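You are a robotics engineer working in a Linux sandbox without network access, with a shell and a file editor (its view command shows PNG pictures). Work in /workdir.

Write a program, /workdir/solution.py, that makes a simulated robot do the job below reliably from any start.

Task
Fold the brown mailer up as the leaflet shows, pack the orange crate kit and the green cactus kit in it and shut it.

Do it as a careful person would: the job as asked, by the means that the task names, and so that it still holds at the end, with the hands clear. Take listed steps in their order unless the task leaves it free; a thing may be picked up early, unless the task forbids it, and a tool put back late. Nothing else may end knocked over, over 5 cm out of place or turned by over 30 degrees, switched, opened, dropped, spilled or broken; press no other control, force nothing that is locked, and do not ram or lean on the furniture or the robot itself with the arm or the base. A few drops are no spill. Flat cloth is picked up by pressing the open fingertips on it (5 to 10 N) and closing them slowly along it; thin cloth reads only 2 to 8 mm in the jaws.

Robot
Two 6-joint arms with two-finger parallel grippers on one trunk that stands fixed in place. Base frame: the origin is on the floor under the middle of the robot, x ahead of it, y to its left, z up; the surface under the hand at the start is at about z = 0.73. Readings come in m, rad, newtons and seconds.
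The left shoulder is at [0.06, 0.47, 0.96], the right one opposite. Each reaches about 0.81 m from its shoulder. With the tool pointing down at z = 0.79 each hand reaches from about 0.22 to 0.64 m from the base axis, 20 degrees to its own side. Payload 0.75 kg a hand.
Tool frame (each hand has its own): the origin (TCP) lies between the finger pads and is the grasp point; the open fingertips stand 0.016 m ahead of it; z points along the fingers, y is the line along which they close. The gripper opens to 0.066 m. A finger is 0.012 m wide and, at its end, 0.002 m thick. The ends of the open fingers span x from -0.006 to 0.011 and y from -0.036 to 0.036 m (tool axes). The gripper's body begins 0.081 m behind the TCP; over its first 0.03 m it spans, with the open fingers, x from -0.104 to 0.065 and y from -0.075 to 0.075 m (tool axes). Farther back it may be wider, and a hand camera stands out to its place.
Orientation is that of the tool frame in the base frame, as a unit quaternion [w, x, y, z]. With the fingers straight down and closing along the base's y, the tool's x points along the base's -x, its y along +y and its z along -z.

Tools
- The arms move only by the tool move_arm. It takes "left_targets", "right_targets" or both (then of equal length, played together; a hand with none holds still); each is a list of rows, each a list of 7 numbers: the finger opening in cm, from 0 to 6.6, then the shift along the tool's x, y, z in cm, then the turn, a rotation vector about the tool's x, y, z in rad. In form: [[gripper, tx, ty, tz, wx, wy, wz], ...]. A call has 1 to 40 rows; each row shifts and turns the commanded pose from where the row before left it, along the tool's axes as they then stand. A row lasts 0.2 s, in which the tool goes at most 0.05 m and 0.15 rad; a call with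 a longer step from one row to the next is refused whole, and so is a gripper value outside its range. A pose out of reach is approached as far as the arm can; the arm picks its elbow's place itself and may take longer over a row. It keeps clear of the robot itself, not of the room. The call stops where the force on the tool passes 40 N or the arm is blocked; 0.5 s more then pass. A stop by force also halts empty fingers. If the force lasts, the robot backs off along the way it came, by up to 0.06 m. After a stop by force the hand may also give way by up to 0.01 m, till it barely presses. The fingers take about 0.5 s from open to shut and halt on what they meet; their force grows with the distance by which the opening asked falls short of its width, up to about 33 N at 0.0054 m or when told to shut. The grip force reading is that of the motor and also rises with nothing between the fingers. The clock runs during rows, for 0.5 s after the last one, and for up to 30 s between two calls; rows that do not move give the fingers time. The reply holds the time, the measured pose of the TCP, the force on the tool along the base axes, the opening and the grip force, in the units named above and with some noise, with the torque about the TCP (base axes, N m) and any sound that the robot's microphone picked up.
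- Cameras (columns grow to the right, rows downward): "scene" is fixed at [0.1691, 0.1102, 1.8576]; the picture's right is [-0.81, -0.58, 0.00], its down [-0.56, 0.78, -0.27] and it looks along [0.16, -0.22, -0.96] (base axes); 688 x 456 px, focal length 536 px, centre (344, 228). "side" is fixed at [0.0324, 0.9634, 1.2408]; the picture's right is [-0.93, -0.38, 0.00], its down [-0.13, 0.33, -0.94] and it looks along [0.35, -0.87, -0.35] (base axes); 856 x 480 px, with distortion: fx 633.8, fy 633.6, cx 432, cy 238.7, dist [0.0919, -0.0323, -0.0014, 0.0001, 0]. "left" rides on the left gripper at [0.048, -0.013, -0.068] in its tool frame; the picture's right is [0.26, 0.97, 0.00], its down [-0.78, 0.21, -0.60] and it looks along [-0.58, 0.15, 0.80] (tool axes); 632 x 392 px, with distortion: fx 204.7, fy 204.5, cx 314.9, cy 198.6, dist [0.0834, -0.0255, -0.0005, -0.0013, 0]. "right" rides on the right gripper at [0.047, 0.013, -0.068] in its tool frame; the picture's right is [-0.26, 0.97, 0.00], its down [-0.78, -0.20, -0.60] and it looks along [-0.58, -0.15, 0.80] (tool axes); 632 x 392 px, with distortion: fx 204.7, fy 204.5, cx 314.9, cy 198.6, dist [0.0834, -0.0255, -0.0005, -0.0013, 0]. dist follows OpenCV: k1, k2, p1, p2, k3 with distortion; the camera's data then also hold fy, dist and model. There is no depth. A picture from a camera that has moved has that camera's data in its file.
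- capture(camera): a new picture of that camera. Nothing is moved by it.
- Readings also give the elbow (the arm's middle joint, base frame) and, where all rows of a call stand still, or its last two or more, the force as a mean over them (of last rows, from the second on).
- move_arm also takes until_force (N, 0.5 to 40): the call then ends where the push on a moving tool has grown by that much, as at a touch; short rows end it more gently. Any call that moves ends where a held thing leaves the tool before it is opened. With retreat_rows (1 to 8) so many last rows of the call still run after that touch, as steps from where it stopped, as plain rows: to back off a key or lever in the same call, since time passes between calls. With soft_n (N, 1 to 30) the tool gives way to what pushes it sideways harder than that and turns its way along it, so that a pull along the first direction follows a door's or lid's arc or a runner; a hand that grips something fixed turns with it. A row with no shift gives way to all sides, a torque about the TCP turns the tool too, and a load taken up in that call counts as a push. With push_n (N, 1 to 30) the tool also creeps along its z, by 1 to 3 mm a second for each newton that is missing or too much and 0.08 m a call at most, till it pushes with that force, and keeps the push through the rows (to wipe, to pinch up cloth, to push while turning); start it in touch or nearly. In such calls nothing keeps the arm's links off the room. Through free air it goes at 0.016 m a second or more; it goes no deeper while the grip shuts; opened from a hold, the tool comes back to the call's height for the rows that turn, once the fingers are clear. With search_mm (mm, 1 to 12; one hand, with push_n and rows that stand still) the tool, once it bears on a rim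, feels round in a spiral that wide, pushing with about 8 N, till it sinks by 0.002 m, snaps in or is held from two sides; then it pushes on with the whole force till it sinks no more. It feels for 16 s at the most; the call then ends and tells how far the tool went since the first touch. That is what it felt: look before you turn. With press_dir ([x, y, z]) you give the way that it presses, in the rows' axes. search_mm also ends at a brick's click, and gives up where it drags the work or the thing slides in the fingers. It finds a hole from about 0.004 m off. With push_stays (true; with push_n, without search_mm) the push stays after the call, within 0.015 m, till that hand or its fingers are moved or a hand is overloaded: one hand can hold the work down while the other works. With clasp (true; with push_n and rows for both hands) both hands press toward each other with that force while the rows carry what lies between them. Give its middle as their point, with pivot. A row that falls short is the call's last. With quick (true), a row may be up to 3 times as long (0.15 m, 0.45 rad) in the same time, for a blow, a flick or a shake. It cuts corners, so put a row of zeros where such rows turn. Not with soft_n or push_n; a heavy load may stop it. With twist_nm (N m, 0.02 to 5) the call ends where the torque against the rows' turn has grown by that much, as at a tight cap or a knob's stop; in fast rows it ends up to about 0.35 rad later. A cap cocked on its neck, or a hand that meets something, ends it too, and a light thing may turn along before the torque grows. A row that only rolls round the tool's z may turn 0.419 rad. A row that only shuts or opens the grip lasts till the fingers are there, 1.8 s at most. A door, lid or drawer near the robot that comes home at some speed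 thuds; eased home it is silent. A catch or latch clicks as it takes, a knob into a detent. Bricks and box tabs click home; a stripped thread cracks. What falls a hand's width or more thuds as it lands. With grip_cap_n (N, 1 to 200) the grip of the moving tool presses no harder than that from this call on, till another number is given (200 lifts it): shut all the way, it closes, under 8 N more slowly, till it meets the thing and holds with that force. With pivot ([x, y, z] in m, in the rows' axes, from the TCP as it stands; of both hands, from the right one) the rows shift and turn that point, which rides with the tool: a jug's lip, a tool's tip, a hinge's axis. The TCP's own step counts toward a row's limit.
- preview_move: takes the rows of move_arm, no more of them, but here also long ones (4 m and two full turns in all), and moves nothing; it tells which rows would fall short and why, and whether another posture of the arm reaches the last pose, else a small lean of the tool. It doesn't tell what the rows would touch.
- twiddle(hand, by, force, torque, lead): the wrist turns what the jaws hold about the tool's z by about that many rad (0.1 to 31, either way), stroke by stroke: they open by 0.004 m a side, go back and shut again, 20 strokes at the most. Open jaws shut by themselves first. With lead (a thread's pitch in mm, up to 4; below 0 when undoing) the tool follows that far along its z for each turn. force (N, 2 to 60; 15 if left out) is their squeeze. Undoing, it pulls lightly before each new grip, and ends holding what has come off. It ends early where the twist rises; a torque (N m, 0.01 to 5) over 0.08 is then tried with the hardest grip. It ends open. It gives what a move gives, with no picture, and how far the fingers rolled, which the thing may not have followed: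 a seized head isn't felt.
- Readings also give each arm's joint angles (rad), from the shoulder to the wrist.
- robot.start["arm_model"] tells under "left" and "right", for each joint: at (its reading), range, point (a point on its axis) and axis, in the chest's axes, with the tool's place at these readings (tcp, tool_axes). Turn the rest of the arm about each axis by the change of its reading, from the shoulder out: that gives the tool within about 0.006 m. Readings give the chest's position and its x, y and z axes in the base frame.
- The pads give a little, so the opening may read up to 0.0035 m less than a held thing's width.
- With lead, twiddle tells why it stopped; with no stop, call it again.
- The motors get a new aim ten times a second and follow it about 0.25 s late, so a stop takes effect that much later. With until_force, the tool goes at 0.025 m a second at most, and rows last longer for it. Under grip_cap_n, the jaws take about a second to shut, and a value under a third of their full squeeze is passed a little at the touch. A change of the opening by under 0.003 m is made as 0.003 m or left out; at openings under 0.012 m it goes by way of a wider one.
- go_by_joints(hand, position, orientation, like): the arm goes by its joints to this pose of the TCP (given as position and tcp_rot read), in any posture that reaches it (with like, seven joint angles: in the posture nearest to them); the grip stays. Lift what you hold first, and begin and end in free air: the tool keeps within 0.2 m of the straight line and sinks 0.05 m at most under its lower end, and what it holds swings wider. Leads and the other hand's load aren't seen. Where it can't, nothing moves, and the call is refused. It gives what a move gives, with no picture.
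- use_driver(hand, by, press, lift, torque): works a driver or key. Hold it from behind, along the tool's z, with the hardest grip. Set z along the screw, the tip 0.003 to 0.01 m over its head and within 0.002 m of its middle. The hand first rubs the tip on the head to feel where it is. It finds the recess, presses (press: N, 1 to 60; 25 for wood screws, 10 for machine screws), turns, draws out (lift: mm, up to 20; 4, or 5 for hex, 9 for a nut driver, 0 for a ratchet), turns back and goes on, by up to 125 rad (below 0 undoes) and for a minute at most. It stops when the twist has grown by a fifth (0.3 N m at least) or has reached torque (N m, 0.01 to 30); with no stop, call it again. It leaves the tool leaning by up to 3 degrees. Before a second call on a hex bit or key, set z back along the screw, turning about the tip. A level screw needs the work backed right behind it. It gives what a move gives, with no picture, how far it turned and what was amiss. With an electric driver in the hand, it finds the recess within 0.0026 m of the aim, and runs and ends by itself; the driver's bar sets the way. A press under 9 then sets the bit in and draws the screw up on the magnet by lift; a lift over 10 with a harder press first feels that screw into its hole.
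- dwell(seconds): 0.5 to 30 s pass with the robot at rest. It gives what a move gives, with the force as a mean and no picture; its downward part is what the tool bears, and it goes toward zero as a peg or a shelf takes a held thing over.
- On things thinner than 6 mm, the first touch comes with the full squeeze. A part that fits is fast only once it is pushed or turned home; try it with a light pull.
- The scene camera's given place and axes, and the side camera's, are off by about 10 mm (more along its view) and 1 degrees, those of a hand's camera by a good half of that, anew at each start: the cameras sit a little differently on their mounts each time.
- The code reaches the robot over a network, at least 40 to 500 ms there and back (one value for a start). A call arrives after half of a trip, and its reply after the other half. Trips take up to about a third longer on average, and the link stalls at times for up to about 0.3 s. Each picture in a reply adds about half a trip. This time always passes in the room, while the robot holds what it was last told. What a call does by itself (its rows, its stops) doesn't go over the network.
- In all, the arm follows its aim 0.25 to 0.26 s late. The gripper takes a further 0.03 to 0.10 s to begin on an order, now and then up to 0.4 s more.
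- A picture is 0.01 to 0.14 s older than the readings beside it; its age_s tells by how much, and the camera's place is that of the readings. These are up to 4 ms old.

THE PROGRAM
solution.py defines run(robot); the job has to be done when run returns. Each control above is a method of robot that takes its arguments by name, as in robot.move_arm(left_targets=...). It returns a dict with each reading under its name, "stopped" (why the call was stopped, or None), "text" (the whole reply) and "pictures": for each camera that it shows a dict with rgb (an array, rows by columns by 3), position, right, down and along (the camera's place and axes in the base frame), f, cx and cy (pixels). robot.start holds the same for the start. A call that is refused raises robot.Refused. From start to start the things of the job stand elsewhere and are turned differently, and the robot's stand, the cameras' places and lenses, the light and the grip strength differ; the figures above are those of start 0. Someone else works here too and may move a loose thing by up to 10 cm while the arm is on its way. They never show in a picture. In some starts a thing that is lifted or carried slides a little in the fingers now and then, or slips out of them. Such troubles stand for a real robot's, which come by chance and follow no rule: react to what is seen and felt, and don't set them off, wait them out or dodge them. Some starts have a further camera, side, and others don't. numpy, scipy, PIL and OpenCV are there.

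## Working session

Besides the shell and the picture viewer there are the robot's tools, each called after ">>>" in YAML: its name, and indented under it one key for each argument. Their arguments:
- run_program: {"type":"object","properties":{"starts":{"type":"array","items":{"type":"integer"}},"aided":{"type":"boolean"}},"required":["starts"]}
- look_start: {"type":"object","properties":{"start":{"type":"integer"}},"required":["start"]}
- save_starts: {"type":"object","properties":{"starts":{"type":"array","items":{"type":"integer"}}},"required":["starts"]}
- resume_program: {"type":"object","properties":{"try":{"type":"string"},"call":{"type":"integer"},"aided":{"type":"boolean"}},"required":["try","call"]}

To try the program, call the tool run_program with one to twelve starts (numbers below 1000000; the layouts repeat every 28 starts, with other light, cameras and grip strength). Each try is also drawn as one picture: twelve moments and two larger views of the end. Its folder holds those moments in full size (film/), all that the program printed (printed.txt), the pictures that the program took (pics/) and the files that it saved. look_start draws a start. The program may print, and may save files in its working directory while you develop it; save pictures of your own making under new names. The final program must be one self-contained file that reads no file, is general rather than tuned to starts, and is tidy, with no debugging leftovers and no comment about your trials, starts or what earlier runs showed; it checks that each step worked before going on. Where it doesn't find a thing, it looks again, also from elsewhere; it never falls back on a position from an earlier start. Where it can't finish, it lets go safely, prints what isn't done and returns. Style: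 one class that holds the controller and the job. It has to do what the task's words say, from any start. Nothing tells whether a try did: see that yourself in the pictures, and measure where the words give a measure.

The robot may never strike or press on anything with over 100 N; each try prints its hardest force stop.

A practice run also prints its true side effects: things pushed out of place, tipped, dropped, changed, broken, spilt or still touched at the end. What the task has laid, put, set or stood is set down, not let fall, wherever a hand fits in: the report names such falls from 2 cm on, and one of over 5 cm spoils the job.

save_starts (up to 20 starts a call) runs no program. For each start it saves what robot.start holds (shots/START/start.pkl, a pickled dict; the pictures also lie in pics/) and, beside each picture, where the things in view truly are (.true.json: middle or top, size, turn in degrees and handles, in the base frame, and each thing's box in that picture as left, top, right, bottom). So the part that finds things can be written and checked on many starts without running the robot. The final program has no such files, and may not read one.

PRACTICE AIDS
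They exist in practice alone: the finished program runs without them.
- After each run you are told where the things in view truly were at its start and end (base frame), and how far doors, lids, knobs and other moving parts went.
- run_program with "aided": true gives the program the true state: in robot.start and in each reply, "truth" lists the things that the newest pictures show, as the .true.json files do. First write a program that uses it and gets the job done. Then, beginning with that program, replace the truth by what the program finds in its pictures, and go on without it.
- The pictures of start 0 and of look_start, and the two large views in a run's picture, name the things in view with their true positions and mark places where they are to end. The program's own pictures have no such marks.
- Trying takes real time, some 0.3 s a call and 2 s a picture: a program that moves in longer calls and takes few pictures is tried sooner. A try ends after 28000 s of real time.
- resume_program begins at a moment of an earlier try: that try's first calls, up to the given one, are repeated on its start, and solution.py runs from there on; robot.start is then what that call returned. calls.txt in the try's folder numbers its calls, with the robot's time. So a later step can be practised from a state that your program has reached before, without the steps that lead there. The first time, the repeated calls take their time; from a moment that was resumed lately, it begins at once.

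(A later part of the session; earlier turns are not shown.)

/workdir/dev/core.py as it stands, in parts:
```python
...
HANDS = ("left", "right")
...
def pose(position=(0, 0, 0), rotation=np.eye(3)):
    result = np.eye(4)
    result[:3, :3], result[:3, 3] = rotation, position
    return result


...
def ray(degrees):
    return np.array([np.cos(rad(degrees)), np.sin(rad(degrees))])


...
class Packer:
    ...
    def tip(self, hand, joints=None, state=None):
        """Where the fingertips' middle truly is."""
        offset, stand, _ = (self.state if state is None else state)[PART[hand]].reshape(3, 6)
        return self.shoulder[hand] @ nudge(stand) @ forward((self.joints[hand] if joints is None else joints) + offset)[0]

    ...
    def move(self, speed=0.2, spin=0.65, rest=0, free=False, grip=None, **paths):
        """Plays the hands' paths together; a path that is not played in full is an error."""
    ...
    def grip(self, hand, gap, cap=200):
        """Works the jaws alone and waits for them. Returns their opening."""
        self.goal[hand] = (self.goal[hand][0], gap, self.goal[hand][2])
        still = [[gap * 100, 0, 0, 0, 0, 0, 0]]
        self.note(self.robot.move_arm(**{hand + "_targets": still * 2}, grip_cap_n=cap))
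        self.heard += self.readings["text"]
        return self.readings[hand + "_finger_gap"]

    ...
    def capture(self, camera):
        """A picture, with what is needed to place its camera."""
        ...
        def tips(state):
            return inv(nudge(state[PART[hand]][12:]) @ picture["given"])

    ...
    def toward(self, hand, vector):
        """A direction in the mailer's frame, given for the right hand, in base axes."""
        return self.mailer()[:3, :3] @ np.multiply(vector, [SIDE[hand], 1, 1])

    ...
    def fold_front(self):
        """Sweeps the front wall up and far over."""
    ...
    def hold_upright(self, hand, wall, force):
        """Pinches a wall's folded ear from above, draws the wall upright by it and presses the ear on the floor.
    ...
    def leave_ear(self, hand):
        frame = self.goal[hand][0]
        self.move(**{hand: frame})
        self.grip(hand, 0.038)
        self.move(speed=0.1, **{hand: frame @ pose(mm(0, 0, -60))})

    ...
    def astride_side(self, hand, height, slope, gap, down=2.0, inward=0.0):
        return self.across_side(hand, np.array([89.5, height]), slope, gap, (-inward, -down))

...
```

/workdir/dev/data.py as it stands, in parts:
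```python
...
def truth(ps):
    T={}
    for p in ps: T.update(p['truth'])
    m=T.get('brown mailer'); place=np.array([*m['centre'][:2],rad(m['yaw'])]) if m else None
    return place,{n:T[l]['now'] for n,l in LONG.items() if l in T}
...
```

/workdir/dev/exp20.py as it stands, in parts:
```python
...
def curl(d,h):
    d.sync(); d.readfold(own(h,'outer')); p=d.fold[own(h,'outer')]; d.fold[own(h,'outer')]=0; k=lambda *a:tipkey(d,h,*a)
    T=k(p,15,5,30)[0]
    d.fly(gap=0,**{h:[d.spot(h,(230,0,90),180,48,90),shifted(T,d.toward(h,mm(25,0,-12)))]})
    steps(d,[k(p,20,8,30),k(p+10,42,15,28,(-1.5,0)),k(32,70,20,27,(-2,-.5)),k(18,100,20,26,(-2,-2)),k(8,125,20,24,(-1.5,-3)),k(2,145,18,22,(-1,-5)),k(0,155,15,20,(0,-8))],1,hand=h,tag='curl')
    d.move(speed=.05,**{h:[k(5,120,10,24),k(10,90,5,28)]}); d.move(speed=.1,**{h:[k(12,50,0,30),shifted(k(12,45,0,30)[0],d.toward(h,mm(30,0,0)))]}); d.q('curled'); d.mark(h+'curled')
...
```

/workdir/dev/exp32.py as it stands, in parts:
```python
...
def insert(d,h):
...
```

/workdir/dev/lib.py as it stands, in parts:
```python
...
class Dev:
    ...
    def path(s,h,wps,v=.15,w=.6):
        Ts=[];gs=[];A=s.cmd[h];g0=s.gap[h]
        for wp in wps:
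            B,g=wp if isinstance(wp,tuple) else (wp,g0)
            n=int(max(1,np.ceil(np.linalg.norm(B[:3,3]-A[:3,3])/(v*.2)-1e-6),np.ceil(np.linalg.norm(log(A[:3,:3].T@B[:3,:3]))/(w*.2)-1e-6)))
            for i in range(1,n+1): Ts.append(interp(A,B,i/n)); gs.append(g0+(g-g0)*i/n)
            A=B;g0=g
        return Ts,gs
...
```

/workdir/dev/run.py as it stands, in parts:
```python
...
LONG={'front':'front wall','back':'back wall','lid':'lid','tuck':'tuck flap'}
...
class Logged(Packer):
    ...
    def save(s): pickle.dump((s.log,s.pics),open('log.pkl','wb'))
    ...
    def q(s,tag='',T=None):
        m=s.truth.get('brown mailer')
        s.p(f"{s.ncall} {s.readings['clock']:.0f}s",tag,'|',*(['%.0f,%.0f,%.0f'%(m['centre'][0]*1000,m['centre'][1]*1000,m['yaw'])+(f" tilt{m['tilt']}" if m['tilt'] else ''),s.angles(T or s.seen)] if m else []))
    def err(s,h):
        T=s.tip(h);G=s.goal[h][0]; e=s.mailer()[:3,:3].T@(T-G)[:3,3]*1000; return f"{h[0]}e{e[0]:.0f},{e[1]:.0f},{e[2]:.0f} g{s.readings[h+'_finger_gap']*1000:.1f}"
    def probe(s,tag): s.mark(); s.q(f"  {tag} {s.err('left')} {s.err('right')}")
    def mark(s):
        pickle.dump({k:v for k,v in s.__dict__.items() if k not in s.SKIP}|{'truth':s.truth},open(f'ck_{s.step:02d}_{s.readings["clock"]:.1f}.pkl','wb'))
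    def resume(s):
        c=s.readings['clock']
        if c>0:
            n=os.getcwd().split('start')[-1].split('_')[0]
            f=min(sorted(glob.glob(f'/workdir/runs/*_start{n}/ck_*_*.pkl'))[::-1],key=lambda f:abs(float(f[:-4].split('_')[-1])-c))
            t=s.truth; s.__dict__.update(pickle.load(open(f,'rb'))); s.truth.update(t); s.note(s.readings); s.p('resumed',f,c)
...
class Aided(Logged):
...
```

```bash
cd /workdir
sed -n 1,29p dev/exp20.py; grep -n "^def ckey\|^def pkey\|^def rkey" -A6 dev/exp1[5-9].py | head -30; grep -n "curl\|creased\|twist" runs/058*/log.txt | cut -c1-190
```

```text
from exp19 import *
def tipkey(d,h,phi,t,i,s,F=(0,0)):
    p=chain(phi,t,i,s)+2*e2(phi+t+i-90)
    return d.spot(h,(p[0],0,max(p[1],3)),180,45,90),0,d.toward(h,[F[0],0,F[1]])
def raise_side(d,h,holder):
    o=HANDS[h=='left']; d.sync()
    for n in('top','inner','outer'): d.fold[own(h,n)]=0
    d.fly(gap=OPEN,**{h:d.spot(h,(190,0,120),180,80,90),o:[d.spot(o,(120,0,130),180,60,90),d.spot(o,(holder[0]+5,holder[1],110),*holder[2:])]})
    hold2(d,o,d.spot(o,(*holder[:2],3),*holder[2:]),gap=.026); d.sync()
    d.pry(h,o,d.swinger(h,'inner',0,90),62,42,8); d.q('released'); k=lambda *a:tipkey(d,h,*a)
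    T=k(0,0,10,50)[0]
    d.fly(gap=0,**{h:[d.spot(h,(250,0,45),180,55,90),shifted(T,d.toward(h,mm(30,0,-4)))]})
    steps(d,[shifted(T,d.toward(h,mm(0,0,-4))),k(6,5,20,42),k(20,8,30,38),k(40,8,30,38),k(60,8,28,38),k(80,8,28,38)],3,hand=h,tag='up')
    d.move(speed=.12,**{h:[k(60,5,20,38),k(40,0,15,38),k(30,0,10,42)]}); d.q('raised'); d.mark(h+'raised')
def crease(d,h,r=64):
    d.sync(); d.readfold(own(h,'outer')); p=d.fold[own(h,'outer')]; d.fold[own(h,'outer')]=0
    def k(phi,sl,g,back=0,push=0):
        m=np.array([88,1.5])+63*e2(phi)+(r-63+back)*e2(sl)
        return d.spot(h,(m[0],-5,m[1]),180,sl,90),g/1000,d.toward(h,-push*np.insert(e2(phi),1,0))
    d.fly(gap=.06,**{h:[d.spot(h,(225,-5,95),180,50,90),k(p,p+18,60,85)[0]]}); d.move(speed=.1,**{h:[k(p,p+16,56,40),k(p,p+10,40)]}); d.q('in '+d.err(h))
    d.move(**{h:k(p,p+8,14)}); d.grip(h,0); d.q('pinched '+G(d,h)+d.err(h)); d.pic(h)
    steps(d,[k(p,p+20,0,0,3),k(p-3,p+30,0,0,4),k(33,80,0,0,4),k(28,83,0,0,2)],1,hand=h,tag='twist',spin=.5)
    d.move(**{h:k(30,62,0)}); d.grip(h,.04); d.q('opened'); d.fly(**{h:k(30,62,40,85)[0]}); d.q('creased'); d.mark(h+'creased')
def curl(d,h):
    d.sync(); d.readfold(own(h,'outer')); p=d.fold[own(h,'outer')]; d.fold[own(h,'outer')]=0; k=lambda *a:tipkey(d,h,*a)
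    T=k(p,15,5,30)[0]
    d.fly(gap=0,**{h:[d.spot(h,(230,0,90),180,48,90),shifted(T,d.toward(h,mm(25,0,-12)))]})
    steps(d,[k(p,20,8,30),k(p+10,42,15,28,(-1.5,0)),k(32,70,20,27,(-2,-.5)),k(18,100,20,26,(-2,-2)),k(8,125,20,24,(-1.5,-3)),k(2,145,18,22,(-1,-5)),k(0,155,15,20,(0,-8))],1,hand=h,tag='curl')
    d.move(speed=.05,**{h:[k(5,120,10,24),k(10,90,5,28)]}); d.move(speed=.1,**{h:[k(12,50,0,30),shifted(k(12,45,0,30)[0],d.toward(h,mm(30,0,0)))]}); d.q('curled'); d.mark(h+'curled')
14:235 439s twist l e[-2.2 -4.   3.4] r[-1.   0.  -0.4] F[-1.   5.7 -1.1] g2.2 | 0.412 -0.048 0.731 -96.0 0 bw=87 fw=87 lbe=81 lfe=81 liw=8 low=37 lwt=10 rbe=90 rfe=90 riw=97 row=90 rwt=82
15:236 440s twist l e[-1.9 -5.6  6.2] r[-1.3 -0.1 -0.3] F[-0.9  7.5  1.5] g2.2 | 0.412 -0.048 0.731 -96.0 0 bw=87 fw=87 lbe=81 lfe=81 liw=10 low=37 lwt=19 rbe=90 rfe=90 riw=97 row=90 rwt=82
16:237 442s twist l e[-2.1 -6.4  6.6] r[-1.3 -0.5 -0.2] F[-7.7 12.8  8.9] g2.1 | 0.412 -0.048 0.731 -96.0 0 bw=87 fw=87 lbe=82 lfe=82 liw=10 low=42 lwt=32 rbe=90 rfe=90 riw=97 row=90 rwt=82
17:238 443s twist l e[-1.7 -4.7  5.9] r[-0.8 -0.4 -0.2] F[-8.9 12.5  8.1] g2.2 | 0.412 -0.048 0.731 -96.0 0 bw=87 fw=87 lbe=81 lfe=81 liw=11 low=36 lwt=41 rbe=90 rfe=90 riw=97 row=90 rwt=82
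19:241 446s creased | 0.412 -0.048 0.731 -96.0 0 bw=87 fw=87 lbe=80 lfe=80 liw=14 low=30 lwt=17 rbe=90 rfe=90 riw=97 row=90 rwt=82
20:CHECKPOINT leftcreased call 241 clock 446.3
21:243 449s curl l e[ 1.7 -1.3  2.5] r[-0.7 -0.4 -0.2] F[ 1.3  0.8 -4.5] g0.0 | 0.412 -0.048 0.731 -96.0 0 bw=87 fw=88 lbe=80 lfe=80 liw=16 low=30 lwt=17 rbe=90 rfe=90 riw=97 row=90 rwt=82
22:244 450s curl l e[-3.3 -5.7  3.1] r[-0.9 -0.5 -0.6] F[ 0.3  1.8 -5.8] g0.0 | 0.412 -0.048 0.731 -96.0 0 bw=87 fw=87 lbe=84 lfe=84 liw=23 low=48 lwt=24 rbe=90 rfe=90 riw=97 row=90 rwt=82
23:245 451s curl l e[-3.4 -6.   5.5] r[-0.7 -0.4 -0.9] F[-6.6  6.9  2.8] g0.0 | 0.412 -0.048 0.731 -96.0 0 bw=87 fw=87 lbe=85 lfe=85 liw=23 low=57 lwt=24 rbe=90 rfe=90 riw=97 row=90 rwt=82
24:246 452s curl l e[-2.3 -8.4 15.2] r[-1.7 -0.6 -0.7] F[-13.2  13.6  18.7] g0.0 | 0.412 -0.048 0.731 -96.0 0 bw=87 fw=87 lbe=86 lfe=86 liw=19 low=62 lwt=21 rbe=90 rfe=90 riw=97 row=90 rwt=8
25:247 454s curl l e[-2.4 -3.4 -0.4] r[-0.1 -0.2 -0.2] F[-5.   6.1  5.5] g0.0 | 0.412 -0.048 0.731 -96.0 0 bw=87 fw=87 lbe=84 lfe=84 liw=18 low=50 lwt=17 rbe=90 rfe=90 riw=97 row=90 rwt=82
26:248 454s curl l e[-2.9 -1.9 -3.9] r[ 0.3 -0.1 -0.3] F[-4.2  4.9  5.4] g0.0 | 0.412 -0.048 0.731 -96.0 0 bw=87 fw=88 lbe=83 lfe=84 liw=18 low=45 lwt=17 rbe=90 rfe=90 riw=97 row=90 rwt=82
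27:249 455s curl l e[-0.5  1.6 -6.7] r[ 0.5 -0.5 -0.4] F[-5.3  4.6  7.9] g0.0 | 0.412 -0.048 0.731 -96.0 0 bw=87 fw=88 lbe=82 lfe=82 liw=20 low=38 lwt=23 rbe=90 rfe=90 riw=97 row=90 rwt=82
28:251 459s curled | 0.412 -0.048 0.731 -96.0 0 bw=87 fw=88 lbe=80 lfe=80 liw=18 low=32 lwt=18 lid=-8 rbe=90 rfe=90 riw=97 row=90 rwt=82
29:CHECKPOINT leftcurled call 251 clock 458.6
```

```bash
cd /workdir; dev/LG 100 133 'lfe|lbe|rw|L' | head -24; sed -n 46,179p src/r_walls.py | grep -n "def hold_floor" -A22
```

```text
resumed /workdir/runs/085_start133/ck_11_438.9.pkl 438.9
== 11 fold the right side wall (call 271, 440s, real cpu 0s)
276 look33 hold_floor>hold | 370,-40,-100 F=73 B=64 rfe=75 rbe=78
282 look34 hold_floor>drag | 382,-25,-100 F=73 B=63 rfe=75 rbe=78
287 look35 raise_side>pry | 382,-25,-100 F=73 B=63 rfe=75 rbe=78
298 look36 raise_side | 384,-21,-98 F=73 B=63 ro=34 ri=18 rfe=75 rbe=79
301   twist le-7,-0,2 g25.5 re-0,4,2 g2.3 | 384,-21,-98 F=73 B=63 ro=6 rt=83 ri=9 rfe=75 rbe=79
308 look37 curl_side | 384,-22,-98 F=73 B=63 ro=28 rt=42 ri=13 rfe=75 rbe=79
310   closed le-6,-0,2 g25.5 re-2,0,2 g57.0 | 384,-22,-98 F=72 B=63 ro=73 rt=55 ri=21 rfe=83 rbe=80
316 look38 hold_upright | 400,21,-103 F=72 B=63 ro=43 rt=50 ri=20 rfe=75 rbe=78
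323   front le-0,-1,-2 g37.6 re-6,1,7 g57.4 | 400,22,-103 F=81 ro=44 rt=48 ri=20 rfe=76 rbe=78
327 look39 hold_upright | 400,23,-103 B=63 ro=43 rt=48 ri=20 rfe=76 rbe=78
333 look40 fold_side | 405,26,-100 B=92 ro=41 rt=48 ri=20 rfe=76 rbe=88
334   up le-6,-0,0 g1.9 re2,8,4 g57.8 | 404,26,-100 B=92 ro=88 rt=50 ri=24 rfe=89 rbe=90
335   in le-6,0,1 g1.9 re-1,2,1 g45.2 | 404,27,-100 F=81 B=91 ro=90 rt=64 ri=68 rfe=91 rbe=90
336   in le-7,1,1 g1.9 re-1,1,-1 g26.2 | 405,29,-100 F=82 B=91 ro=90 rt=67 ri=97 rfe=91 rbe=90
339   clamped le-5,-1,1 g1.9 re-0,0,-1 g8.4 | 403,26,-101 F=82 B=91 ro=90 rt=69 ri=111 rfe=90 rbe=90
340   eased 14.4 le-5,-1,1 g1.9 re-0,1,-2 g8.4 | 403,26,-100 F=82 B=91 ro=90 rt=69 ri=111 rfe=90 rbe=90
347 look41 hold_upright | 403,26,-100 F=82 B=91 ro=90 rt=69 ri=111 rfe=90 rbe=90
350   drawn le-0,-0,1 g1.9 re-1,1,-2 g8.4 | 403,27,-100 F=91 B=91 lw=-3 ro=90 rt=69 ri=111 rfe=90 rbe=90
353   rocked le-1,-0,1 g1.9 re-0,2,-1 g9.5 | 404,27,-100 F=91 B=91 lw=-3 ro=90 rt=70 ri=110 rfe=90 rbe=90
356   opened le-0,0,1 g1.9 re-1,2,-4 g21.7 | 405,26,-100 F=91 B=82 ro=90 rt=68 ri=106 rfe=90 rbe=90
359   clamped le1,1,1 g1.9 re0,0,-0 g8.7 | 405,26,-100 F=91 B=82 ro=90 rt=68 ri=112 rfe=90 rbe=90
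360   rocked le0,2,1 g1.9 re-0,3,1 g9.5 | 407,26,-99 tilt1 F=91 B=82 ro=90 rt=70 ri=110 rfe=90 rbe=90
86:    def hold_floor(self, hand, x, y, slope, place, within):
87-        """Stands two fingertips on the floor between the walls, and keeps the box in its place."""
88-        self.fly(gap=0.026, **{hand: [self.spot(hand, (150, 0, 130), 180, 60, 90),
89-                                      self.spot(hand, (x + 25, y, 120), 172, slope, 180)]})
90-        self.hold(hand, (x, y), 172, slope, 180, gap=0.026, force=18)
91-        self.drag(hand, place, within)
92-
93-    def leave_floor(self, hand):
94-        self.lift(hand, by=100)
95-        self.fly(**{hand: self.spot(hand, (150, 0, 130), 180, 60, 90)})
96-
97-    def fold_ears(self, hand):
98-        """Folds one end's ears in, and lays the wing flat again that served as a handle."""
99-        wing, ears = own(hand, "wing"), [own(hand, wall + " ear") for wall in ("back", "front")]
100-        self.hold_floor(OTHER[hand], 5, -10, 72, WALLS_AT, 0.025)
101-        if self.fold[wing] > 14:
102-            self.fly(**{hand: self.spot(hand, (190, 20, 190), 180, 60, 20)})
103-            self.crease(hand, "wing", (112, 186), 232, 1, -32, -2, 86 - self.fold["back"])
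104-            self.stand_by(hand)
105-        self.fly(gap=0, **{hand: self.spot(hand, (190, 30, 85), 180, 31, 25)})
106-        for wall, ear in zip(("back", "front"), ears):
107-            if self.fold[ear] < 55:
108-                self.fold_ear(hand, wall)
```

```bash
cd /workdir; python3 - <<'E'
import re
p='dev/run.py'; t=open(p).read()
t=t.replace("""    def probe(s,tag): s.mark(); s.q(f"  {tag} {s.err('left')} {s.err('right')}")""","""    def tab(s):
        o=''
        for h in HANDS:
            a=[s.truth.get(LONG[f'{h} {n}'],{}).get('now',0) for n in('outer','top','inner')]
            if sum(a)>235 and h not in s.latched:
                p=np.array([88,1.5])+63*ray(a[0])+7*ray(a[0]+a[1])+64.5*ray(sum(a)); o+=f' [o{a[0]:.1f} t{a[1]:.1f} tab {p[0]:.1f},{p[1]:.1f}]'
        return o+(' CLICK' if 'click' in s.heard else '')
    def probe(s,tag): s.mark(); s.q(f"  {tag} {s.err('left')} {s.err('right')}"+s.tab())""")
open(p,'w').write(t)
E
cat > solution.py <<'E'
import sys; sys.path.insert(0,'/workdir/dev')
from run import *
def run(robot):
    s=Aided(robot); s.resume(); h='right'; o='left'
    P=s.probe
    try:
        Z=36
        fr=s.astride_side(h,Z,90,10)[0]
        s.grip(h,0.018)
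        s.move(right=(fr,None,[0,0,0])); s.grip(h,0); P('shut')
        s.move(right=pose(s.tip(h)[:3,3],fr[:3,:3])); 
        s.leave_ear(o); s.hold_upright(o,'front',16); P('drawn')
        point=s.goal[h][0][:3,3]
        def at(lean,down,inw=0): return pose(point,s.astride_side(h,22,90+lean,10)[0][:3,:3]),None,s.toward(h,[-inw,0,-down])
        for k in((0,6,0),(4,8,0),(8,8,0),(8,8,4),(12,8,4)):
            s.move(spin=.3,rest=1,right=at(*k)); P(str(k))
        s.move(spin=.3,right=at(6,6)); P('back')
        s.grip(h,.0062); s.grip(h,.0103); P('g10'); s.grip(h,.02); P('g20')
    except RuntimeError as e: s.p('ERR',e)
    s.save()
E
```

```text
(no output)
```

>>> resume_program:
  try: "100_start133"
  call: 336
  aided: true

```text
start 133: the program ran to its end; ended at 580 s after 23 calls; force stops 0; side effects: mailer left front ear is still touched; mailer right inner is still touched; picture: runs/102_start133/film.png
truly, at the start (base frame, m): brown mailer middle [0.297, -0.045, 0.731], turned -93.0 degrees; orange crate kit middle [0.491, 0.193, 0.738], turned -96.0 degrees; brown mailer inside top [0.301, -0.046, 0.733], turned -93.0 degrees; green cactus kit middle [0.346, 0.296, 0.739], turned -103.0 degrees; brown mailer left inner wall middle [0.308, 0.143, 0.731], turned to 0.0 degrees (shut 90.0, open 0.0); brown mailer left wall top middle [0.306, 0.109, 0.731], turned to 0.0 degrees (shut 90.0, open 0.0); brown mailer left outer wall middle [0.304, 0.074, 0.731], turned to -0.0 degrees (shut 90.0, open 0.0); pink-potted cactus middle [0.43, 0.365, 0.753], turned -81.0 degrees; brown mailer left back ear middle [0.39, 0.059, 0.731], turned to 0.0 degrees (shut 90.0, open 0.0); blue-potted cactus middle [0.49, 0.365, 0.745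], turned -63.0 degrees; brown mailer left lid wing middle [0.477, 0.044, 0.731], turned to 0.0 degrees (shut 90.0, open 0.0); brown mailer left front ear middle [0.217, 0.07, 0.731], turned to -0.0 degrees (shut 90.0, open 0.0); red-potted cactus middle [0.43, 0.425, 0.745], turned -90.0 degrees; brown mailer front wall middle [0.209, -0.04, 0.731], turned to 0.0 degrees (shut 90.0, open 0.0); white-potted cactus middle [0.55, 0.365, 0.749], turned -45.0 degrees; brown mailer right outer wall middle [0.29, -0.165, 0.731], turned to -0.0 degrees (shut 90.0, open 0.0)
truly, at the end (base frame, m): brown mailer middle [0.408, 0.027, 0.731], turned -99.0 degrees; orange crate kit middle [0.345, 0.414, 0.738], turned 45.0 degrees; brown mailer inside top [0.412, 0.026, 0.733], turned -99.0 degrees; green cactus kit middle [0.346, 0.296, 0.739], turned -103.0 degrees; brown mailer right inner wall middle [0.396, -0.05, 0.766], turned to 104.5 degrees (shut 90.0, open 0.0); brown mailer right outer wall middle [0.394, -0.06, 0.763], turned to 90.2 degrees (shut 90.0, open 0.0); brown mailer right wall top middle [0.395, -0.057, 0.796], turned to 68.5 degrees (shut 90.0, open 0.0); brown mailer left front ear middle [0.391, 0.115, 0.761], turned to 91.0 degrees (shut 90.0, open 0.0); brown mailer right front ear middle [0.364, -0.052, 0.761], turned to 89.7 degrees (shut 90.0, open 0.0); brown mailer right back ear middle [0.43, -0.063, 0.765], turned to 89.7 degrees (shut 90.0, open 0.0); brown mailer left back ear middle [0.458, 0.11, 0.765], turned to 79.2 degrees (shut 90.0, open 0.0); brown mailer left outer wall middle [0.427, 0.145, 0.732], turned to 0.8 degrees (shut 90.0, open 0.0); brown mailer left wall top middle [0.432, 0.18, 0.732], turned to -0.1 degrees (shut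 90.0, open 0.0); brown mailer front wall middle [0.353, 0.036, 0.763], turned to 91.3 degrees (shut 90.0, open 0.0); brown mailer back wall middle [0.468, 0.017, 0.763], turned to 82.4 degrees (shut 90.0, open 0.0); brown mailer left inner wall middle [0.438, 0.214, 0.733], turned to -0.0 degrees (shut 90.0, open 0.0)
truly, parts that move: brown mailer left inner wall turns from 90 (shut) to 0 (open) degrees: 0 at the start, 0 to 0 on the way, -0 at the end; brown mailer left wall top turns from 90 (shut) to 0 (open) degrees: 0 at the start, -0.1 to 0 on the way, -0.1 at the end; brown mailer left outer wall turns from 90 (shut) to 0 (open) degrees: -0 at the start, -0 to 0.9 on the way, 0.8 at the end; brown mailer left back ear turns from 90 (shut) to 0 (open) degrees: 0 at the start, 0 to 90.2 on the way, 79.2 at the end; brown mailer left lid wing turns from 90 (shut) to 0 (open) degrees: 0 at the start, -3.4 to 0.3 on the way, -2.1 at the end; brown mailer left front ear turns from 90 (shut) to 0 (open) degrees: -0 at the start, -0 to 91.2 on the way, 91 at the end; brown mailer front wall turns from 90 (shut) to 0 (open) degrees: 0 at the start, 0 to 92.4 on the way, 91.3 at the end; brown mailer right outer wall turns from 90 (shut) to 0 (open) degrees: -0 at the start, -0 to 90.4 on the way, 90.2 at the end
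```

```bash
cd /workdir; dev/LG 102 133 'lfe|lbe|rw|L|lw|ro|rt|ri|rfe|rbe'
```

```text
resumed /workdir/runs/100_start133/ck_11_543.0.pkl 543.0
339   shut le-5,-1,1 g1.9 re-0,0,-4 g8.4 [o90.0 t68.4 tab 81.5,2.6] | 404,25,-100 tilt1 F=82 B=91
347 look41 hold_upright | 406,26,-100 F=82 B=91
350   drawn le0,0,1 g1.9 re-1,2,-2 g8.0 [o90.1 t67.9 tab 81.5,2.6] | 406,27,-100 F=91
351   (0, 6, 0) le1,0,1 g1.9 re-1,2,-2 g8.0 [o90.1 t68.0 tab 81.5,2.6] | 406,27,-100 F=91
352   (4, 8, 0) le0,0,1 g1.9 re-1,2,-2 g8.4 [o90.1 t69.0 tab 81.5,2.5] | 406,27,-100 F=91
353   (8, 8, 0) le0,0,1 g1.9 re-0,2,-3 g9.1 [o90.1 t69.9 tab 81.5,2.4] | 406,26,-100 F=91 B=90
354   (8, 8, 4) le0,0,1 g1.9 re-1,2,-3 g9.1 [o90.4 t69.6 tab 81.5,2.4] | 406,26,-100 F=91 B=90
355   (12, 8, 4) le-0,1,1 g1.9 re-1,5,-1 g10.6 [o90.4 t70.9 tab 81.5,2.2] | 408,27,-99 tilt1 F=91 B=90
356   back le-0,1,1 g1.9 re-2,5,-3 g8.7 [o90.3 t69.4 tab 81.4,2.4] | 408,27,-99 F=91 B=90
358   g10 le0,1,1 g1.9 re-2,5,-3 g10.6 [o90.2 t68.7 tab 80.8,2.5] | 408,27,-99 F=91 B=82
359   g20 le0,1,1 g1.9 re-2,5,-3 g19.8 [o90.2 t68.5 tab 73.6,3.0] | 408,27,-99 F=91 B=82
```

```bash
cd /workdir
sed -n 46,85p src/r_walls.py; sed -n 108,179p src/r_walls.py; dev/LG 083 133 'lw|xx' | sed -n '/== 7/,/== 9/p'
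```

```text
    def lever_front(self):
        """Starts the front wall: one fingertip stands on the floor while the other squeezes the edge and tilts up."""
        def edge(radius, height):
            return self.swinger("right", "front", 45, -90, 81)(radius, 0, height)[0]

        def tilted(angle, gap=0.065):
            tool = self.spot("right", (0, 0, 0), 90, 87.4 + angle, -90)[:3, :3]
            across = tool[:, 1] * np.sign(tool[:, 1] @ out)
            return pose(pad - across * 0.033 if angle < 0 else pad - out * 0.0655 + mm(0, 0, 3) + across * gap / 2, tool)

        self.fly(gap=OPEN, left=self.spot("left", (170, -20, 110), 180, 80, 0),
                 right=[self.spot("right", (130, -20, 130), 180, 85, 0), self.spot("right", (60, -80, 80), 90, 85, -90),
                        edge(72.5, 25)])
        self.look()
        self.move(speed=0.04, right=[edge(72.5, -1.5), edge(54.5, -1.5)])
        out, down, tip = self.toward("right", [0, -1, 0]), np.array([0, 0, -19.0]), self.tip("right")
        pad = np.r_[(tip[:3, 3] + tip[:3, 1] * np.sign(tip[:3, 1] @ out) * 0.033)[:2], TABLE]
        self.move(right=[(tilted(-5), OPEN, down / 2), (tilted(-2), OPEN, down), (tilted(0), OPEN, down)])
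        for top in (26, 36, 36):
            self.move(grip=9, right=(tilted(0), 0.044, down))
            gap = self.readings["right_finger_gap"]
            self.move(grip=15, spin=0.5, rest=2, right=[(tilted(a, gap), 0.044, down) for a in np.linspace(1.5, top, 7)])
            self.move(spin=0.6, right=[(tilted(top - 14, gap), 0.044, down), (tilted(top - 20), OPEN, down),
                                       (tilted(0), OPEN, down)])
        self.move(grip=200, speed=0.1, right=[tilted(0), shifted(tilted(0), out * 0.008 + mm(0, 0, 50))])
        self.fold["front"] = 23
        self.fly(right=[self.spot("right", (110, -70, 100), 90, 85, -90), self.spot("right", (160, -20, 130), 180, 85, 0)])
        self.look("front")
        return self.fold["front"] > 12

    def fold_back(self):
        """Pushes the back wall far over; the lid meets the holding hand and bends back instead of going along."""
        def at(angle, x=48):
            radius, *tool = (np.interp(angle, PUSH[:, 0], column) for column in PUSH.T[1:])
            point = self.on("right", "back", (x, 56.5 + radius, -3), {"back": angle})
            push = np.interp(angle, [start, 90, 115, 130], [0, 2, 2.5, 5])
            return self.spot("right", point, *tool), 0, push * self.toward("right", turn(0, angle)[:, 2])

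        start = min(self.fold["back"], self.fold["back"] + self.fold["lid"] / 2)
        self.fly(gap=0, right=[self.spot("right", (170, 0, 120), 190, 60, 60),
            frame = shifted(frame, (frame[:3, 2] * depth - across * off) / 1000)
            return shifted(frame, [0, 0, max(TABLE + 0.001 - frame[2, 3] + across[2] * gap / 2, 0)]), gap

        def push(angle):
            force = np.interp(angle, [start, start + 12], [0, 3]) * turn(0, -angle)[:, 2]
            force[1] += np.interp(angle, [20, 35, 70], [1.5, 2, 0])
            return *at(angle, np.interp(angle, [40, 90], [OPEN, 0.025])), self.toward("left", force)

        self.fly(left=self.spot("left", (55, -95, 85), 90, 79, -90),
                 right=[self.spot("right", (180, 30, 120), 190, 45, 55), self.spot("right", (100, 20, 90), 180, 55, 80)])
        self.hold("right", (70, 24), 178, 56, 83, force=21)
        start = self.fold["front"]
        self.move(speed=0.1, left=[at(start, off=9, depth=-25), at(start, off=9)])
        self.move(speed=0.07, rest=15, left=[push(a) for a in np.linspace(start, 155, 16)])
        self.move(speed=0.1, left=[at(a, 0.025) for a in np.linspace(155, 68, 6)[1:]] + [at(68, 0.025, depth=-25)])
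        self.fold["front"] = 77
        self.fly(left=[self.spot("left", (130, -70, 130), 90, 79, -90), self.spot("left", (170, -20, 140), 180, 80, 0)])
        self.lift("right", by=20)
        self.move(right=self.beside("right", self.goal["right"][0], 45, -20, 60))
        self.stand_by(*HANDS)
        self.look("front")
        return self.fold["front"] > 64

    def hold_floor(self, hand, x, y, slope, place, within):
        """Stands two fingertips on the floor between the walls, and keeps the box in its place."""
        self.fly(gap=0.026, **{hand: [self.spot(hand, (150, 0, 130), 180, 60, 90),
                                      self.spot(hand, (x + 25, y, 120), 172, slope, 180)]})
        self.hold(hand, (x, y), 172, slope, 180, gap=0.026, force=18)
        self.drag(hand, place, within)

    def leave_floor(self, hand):
        self.lift(hand, by=100)
        self.fly(**{hand: self.spot(hand, (150, 0, 130), 180, 60, 90)})

    def fold_ears(self, hand):
        """Folds one end's ears in, and lays the wing flat again that served as a handle."""
        wing, ears = own(hand, "wing"), [own(hand, wall + " ear") for wall in ("back", "front")]
        self.hold_floor(OTHER[hand], 5, -10, 72, WALLS_AT, 0.025)
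        if self.fold[wing] > 14:
            self.fly(**{hand: self.spot(hand, (190, 20, 190), 180, 60, 20)})
            self.crease(hand, "wing", (112, 186), 232, 1, -32, -2, 86 - self.fold["back"])
            self.stand_by(hand)
        self.fly(gap=0, **{hand: self.spot(hand, (190, 30, 85), 180, 31, 25)})
        for wall, ear in zip(("back", "front"), ears):
            if self.fold[ear] < 55:
                self.fold_ear(hand, wall)
        self.leave_floor(OTHER[hand])
        self.stand_by(*HANDS)
        self.look(wing, *ears, "back", "front")
        return self.fold[wing] < 14 and min(self.fold[ear] for ear in ears) > 55

    def fold_ear(self, hand, wall):
        ear, sign = wall + " ear", 1 if wall == "back" else -1

        def at(angle, *by):
            lean = np.interp(angle, [0, 40], [self.fold[wall], 83])
            point = self.on(hand, ear, (128, sign * 79, -3), {ear: angle, wall: lean})
            point[2] = 22
            frame = self.spot(hand, point, 180 + sign * np.interp(angle, [0, 90, 150], [8, -5, -8]), 35, 25)
            return self.beside(hand, frame, *by) if by else frame

        self.fly(gap=0, **{hand: at(-25, 45, 0, 30)})
        self.look(wall)
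        self.move(speed=0.15, **{hand: at(-25)})
        for part in np.array_split(np.linspace(-10, 158, 12), 4):
            self.move(speed=0.07, **{hand: [at(a) for a in part]})
            self.probe("ear")
            expect(self.lag(hand) < 0.02 and self.lag(OTHER[hand]) < 0.015, f"the {ear} is stuck")
        self.move(speed=0.06, **{hand: [at(a) for a in np.linspace(158, 60, 5)[1:]]})
        self.move(**{hand: at(60, 70, 0, 35)})
        self.fold[own(hand, ear)] = 78
        self.fold[wall] -= 6
== 7 fold the back wall (call 149, 246s, real cpu 11s)
154 look19 fold_back>hold | 389,-39,-93 F=24 B=36 rw=51
164 look20 fold_back | 390,-40,-93 F=24 B=73 rw=51
== 8 fold the front wall (call 165, 278s, real cpu 11s)
170 look21 fold_front>hold | 390,-40,-93 F=24 B=73 L=-7 rw=51
181 look22 fold_front | 402,-38,-100 lfe=-6 rw=51 rfe=-6
== 9 fold the right ears (call 182, 307s, real cpu 11s)
```

```bash
cd /workdir; sed -n 84,112p src/r_walls.py; ls runs/083_start133/ck_* | head -20; grep -n "" runs/083_start133/calls.txt | sed -n 150,184p | cut -c1-110
```

```text
        start = min(self.fold["back"], self.fold["back"] + self.fold["lid"] / 2)
        self.fly(gap=0, right=[self.spot("right", (170, 0, 120), 190, 60, 60),
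                               self.spot("right", (180, 80, 110), 190, 30, 40), at(start - 10, 170)[0]],
                 left=[self.spot("left", (130, -30, 110), 180, 80, 0), self.spot("left", (30, -45, 80), 90, 65, -90)])
        self.hold("left", (0, -40), 90, 56, -90, force=20)
        self.drag("left", WALLS_AT, 0.025)
        self.move(speed=0.1, right=[at(start - 10, 160)[0], at(start - 10)[0]])
        self.move(speed=0.07, rest=15, right=[at(a) for a in np.linspace(start, 165, 14)])
        self.move(speed=0.1, right=[at(a)[0] for a in np.linspace(165, 66, 8)[1:]])
        self.move(right=at(66, 170)[0])
        self.fold.update(back=74, lid=-10)
        self.lift("left", by=75)
        self.fly(left=self.spot("left", (60, -95, 85), 90, 79, -90), right=self.spot("right", (190, 40, 120), 190, 40, 50))
        self.look("back", "lid")
        return self.fold["back"] > 64

    def fold_front(self):
        """Sweeps the front wall up and far over."""
        def at(angle, gap=OPEN, off=0, depth=14):
            key = self.swinger("left", "front", 55, -90)
            if angle >= 79:
                return key(63.5 - depth, angle, gap=gap)[:2]
            frame = key(63.5, angle, gap=gap)[0]
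            across = frame[:3, 1] * np.sign(frame[2, 1])
            frame = shifted(frame, (frame[:3, 2] * depth - across * off) / 1000)
            return shifted(frame, [0, 0, max(TABLE + 0.001 - frame[2, 3] + across[2] * gap / 2, 0)]), gap

        def push(angle):
            force = np.interp(angle, [start, start + 12], [0, 3]) * turn(0, -angle)[:, 2]
runs/083_start133/ck_00_1.2.pkl
runs/083_start133/ck_01_8.2.pkl
runs/083_start133/ck_02_40.4.pkl
runs/083_start133/ck_03_77.6.pkl
runs/083_start133/ck_04_104.6.pkl
runs/083_start133/ck_05_135.4.pkl
runs/083_start133/ck_06_199.0.pkl
runs/083_start133/ck_07_246.4.pkl
runs/083_start133/ck_08_277.7.pkl
runs/083_start133/ck_09_306.7.pkl
runs/083_start133/ck_10_450.7.pkl
150:150 250.7 s move_arm
151:151 252.0 s move_arm
152:152 252.4 s capture
153:153 253.0 s capture
154:154 253.6 s capture
155:155 255.8 s move_arm
156:156 258.1 s move_arm
157:157 266.0 s move_arm
158:158 268.5 s move_arm
159:159 270.2 s move_arm
160:160 272.4 s move_arm
161:161 274.5 s move_arm
162:162 274.9 s capture
163:163 275.5 s capture
164:164 276.1 s capture
165:165 277.7 s dwell
166:166 280.0 s move_arm
167:167 281.2 s move_arm
168:168 281.6 s capture
169:169 282.2 s capture
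170:170 282.8 s capture
171:171 285.1 s move_arm
172:172 286.8 s move_arm
173:173 293.9 s move_arm
174:174 296.2 s move_arm
175:175 297.9 s move_arm
176:176 299.5 s move_arm
177:177 300.8 s move_arm
178:178 303.6 s move_arm
179:179 303.9 s capture
180:180 304.5 s capture
181:181 305.1 s capture
182:182 306.7 s dwell
183:183 311.0 s move_arm
184:184 312.3 s move_arm
```

```bash
cd /workdir; cat > solution.py <<'E'
import sys; sys.path.insert(0,'/workdir/dev')
from run import *
class X(Aided):
    def move(s,*a,**k):
        Aided.move(s,*a,**k)
        if k.get('rest')==15:
            s.capture('left'); s.probe('pushed')
            fr,g,f=s.goal['left']
            for F in(8,14,20,24):
                Aided.move(s,rest=4,left=(fr,g,np.r_[f[:2]*.5,-F])); s.probe(f"F{F} {s.readings['left_ft_force']}")
def run(robot):
    s=X(robot); s.resume()
    try:
        s.fold_front(); s.capture('left'); s.probe('end')
    except RuntimeError as e: s.p('ERR',e)
    s.save()
E
```

```text
(no output)
```

>>> resume_program:
  try: "083_start133"
  call: 165
  aided: true

```text
start 133: the program ran to its end; ended at 315 s after 22 calls; force stops 0; side effects: none; picture: runs/103_start133/film.png
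truly, at the start (base frame, m): brown mailer middle [0.297, -0.045, 0.731], turned -93.0 degrees; orange crate kit middle [0.491, 0.193, 0.738], turned -96.0 degrees; brown mailer inside top [0.301, -0.046, 0.733], turned -93.0 degrees; green cactus kit middle [0.346, 0.296, 0.739], turned -103.0 degrees; brown mailer left inner wall middle [0.308, 0.143, 0.731], turned to 0.0 degrees (shut 90.0, open 0.0); brown mailer left wall top middle [0.306, 0.109, 0.731], turned to 0.0 degrees (shut 90.0, open 0.0); brown mailer left outer wall middle [0.304, 0.074, 0.731], turned to -0.0 degrees (shut 90.0, open 0.0); pink-potted cactus middle [0.43, 0.365, 0.753], turned -81.0 degrees; brown mailer left back ear middle [0.39, 0.059, 0.731], turned to 0.0 degrees (shut 90.0, open 0.0); blue-potted cactus middle [0.49, 0.365, 0.745], turned -63.0 degrees; brown mailer left lid wing middle [0.477, 0.044, 0.731], turned to 0.0 degrees (shut 90.0, open 0.0); brown mailer left front ear middle [0.217, 0.07, 0.731], turned to -0.0 degrees (shut 90.0, open 0.0); red-potted cactus middle [0.43, 0.425, 0.745], turned -90.0 degrees; brown mailer front wall middle [0.209, -0.04, 0.731], turned to 0.0 degrees (shut 90.0, open 0.0); white-potted cactus middle [0.55, 0.365, 0.749], turned -45.0 degrees; brown mailer right outer wall middle [0.29, -0.165, 0.731], turned to -0.0 degrees (shut 90.0, open 0.0)
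truly, at the end (base frame, m): brown mailer middle [0.402, -0.037, 0.731], turned -100.0 degrees; orange crate kit middle [0.345, 0.414, 0.738], turned 45.0 degrees; brown mailer inside top [0.406, -0.038, 0.733], turned -100.0 degrees; green cactus kit middle [0.346, 0.296, 0.739], turned -103.0 degrees; brown mailer right lid wing middle [0.472, -0.143, 0.848], turned to 51.1 degrees (shut 90.0, open 0.0); brown mailer left front ear middle [0.349, 0.082, 0.759], turned to -24.0 degrees (shut 90.0, open 0.0); brown mailer right inner wall middle [0.368, -0.223, 0.732], turned to 0.0 degrees (shut 90.0, open 0.0); brown mailer left inner wall middle [0.435, 0.149, 0.732], turned to -0.0 degrees (shut 90.0, open 0.0); brown mailer left wall top middle [0.429, 0.115, 0.732], turned to -0.0 degrees (shut 90.0, open 0.0); brown mailer left lid wing middle [0.521, 0.043, 0.84], turned to 0.3 degrees (shut 90.0, open 0.0); brown mailer right wall top middle [0.374, -0.19, 0.732], turned to 0.1 degrees (shut 90.0, open 0.0); brown mailer right back ear middle [0.449, -0.157, 0.76], turned to -1.1 degrees (shut 90.0, open 0.0); brown mailer left outer wall middle [0.423, 0.081, 0.732], turned to 0.1 degrees (shut 90.0, open 0.0); brown mailer right front ear middle [0.31, -0.13, 0.758], turned to -24.7 degrees (shut 90.0, open 0.0); brown mailer right outer wall middle [0.381, -0.155, 0.732], turned to 0.0 degrees (shut 90.0, open 0.0); brown mailer left back ear middle [0.487, 0.059, 0.76], turned to -1.1 degrees (shut 90.0, open 0.0)
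truly, parts that move: brown mailer left inner wall turns from 90 (shut) to 0 (open) degrees: 0 at the start, 0 to 0 on the way, -0 at the end; brown mailer left wall top turns from 90 (shut) to 0 (open) degrees: 0 at the start, -0.1 to 0 on the way, -0 at the end; brown mailer left outer wall turns from 90 (shut) to 0 (open) degrees: -0 at the start, -0 to 0.8 on the way, 0.1 at the end; brown mailer left back ear turns from 90 (shut) to 0 (open) degrees: 0 at the start, -3.9 to 0.3 on the way, -1.1 at the end; brown mailer left lid wing turns from 90 (shut) to 0 (open) degrees: 0 at the start, 0 to 0.3 on the way, 0.3 at the end; brown mailer left front ear turns from 90 (shut) to 0 (open) degrees: -0 at the start, -52.1 to 1.4 on the way, -24 at the end; brown mailer front wall turns from 90 (shut) to 0 (open) degrees: 0 at the start, 0 to 153.5 on the way, 76.8 at the end; brown mailer right outer wall turns from 90 (shut) to 0 (open) degrees: -0 at the start, -0 to 0.6 on the way, 0 at the end
```

```bash
cd /workdir; dev/LG 103 133 'lfe|lbe|rw|L|lw|ro|rt|ri|rfe|rbe'
```

```text
resumed /workdir/runs/083_start133/ck_08_277.7.pkl 277.7
170 look21 fold_front>hold | 390,-40,-93 F=24 B=73
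174   pushed le-3,9,6 g25.5 re-2,4,-0 g0.0 | 403,-37,-100 F=143 B=70
175   F8 [-6.2, 9.1, 13.7] le-3,10,4 g25.1 re-2,4,-0 g0.0 | 403,-37,-100 F=145 B=70
176   F14 [-0.4, 2.8, 16.1] le-3,10,3 g24.3 re-2,4,-0 g0.0 | 403,-37,-100 F=147 B=70
177   F20 [-0.1, 1.0, 19.5] le-3,9,1 g24.3 re-3,4,-0 g0.0 | 403,-37,-100 F=149 B=70
178   F24 [5.0, -5.6, 18.6] le-4,9,-3 g24.3 re-2,4,-0 g0.0 | 403,-37,-100 F=154 B=70
186 look22 fold_front | 402,-37,-100
187   end le0,-0,1 g40.3 re-2,-1,3 g39.9 | 402,-37,-100
```

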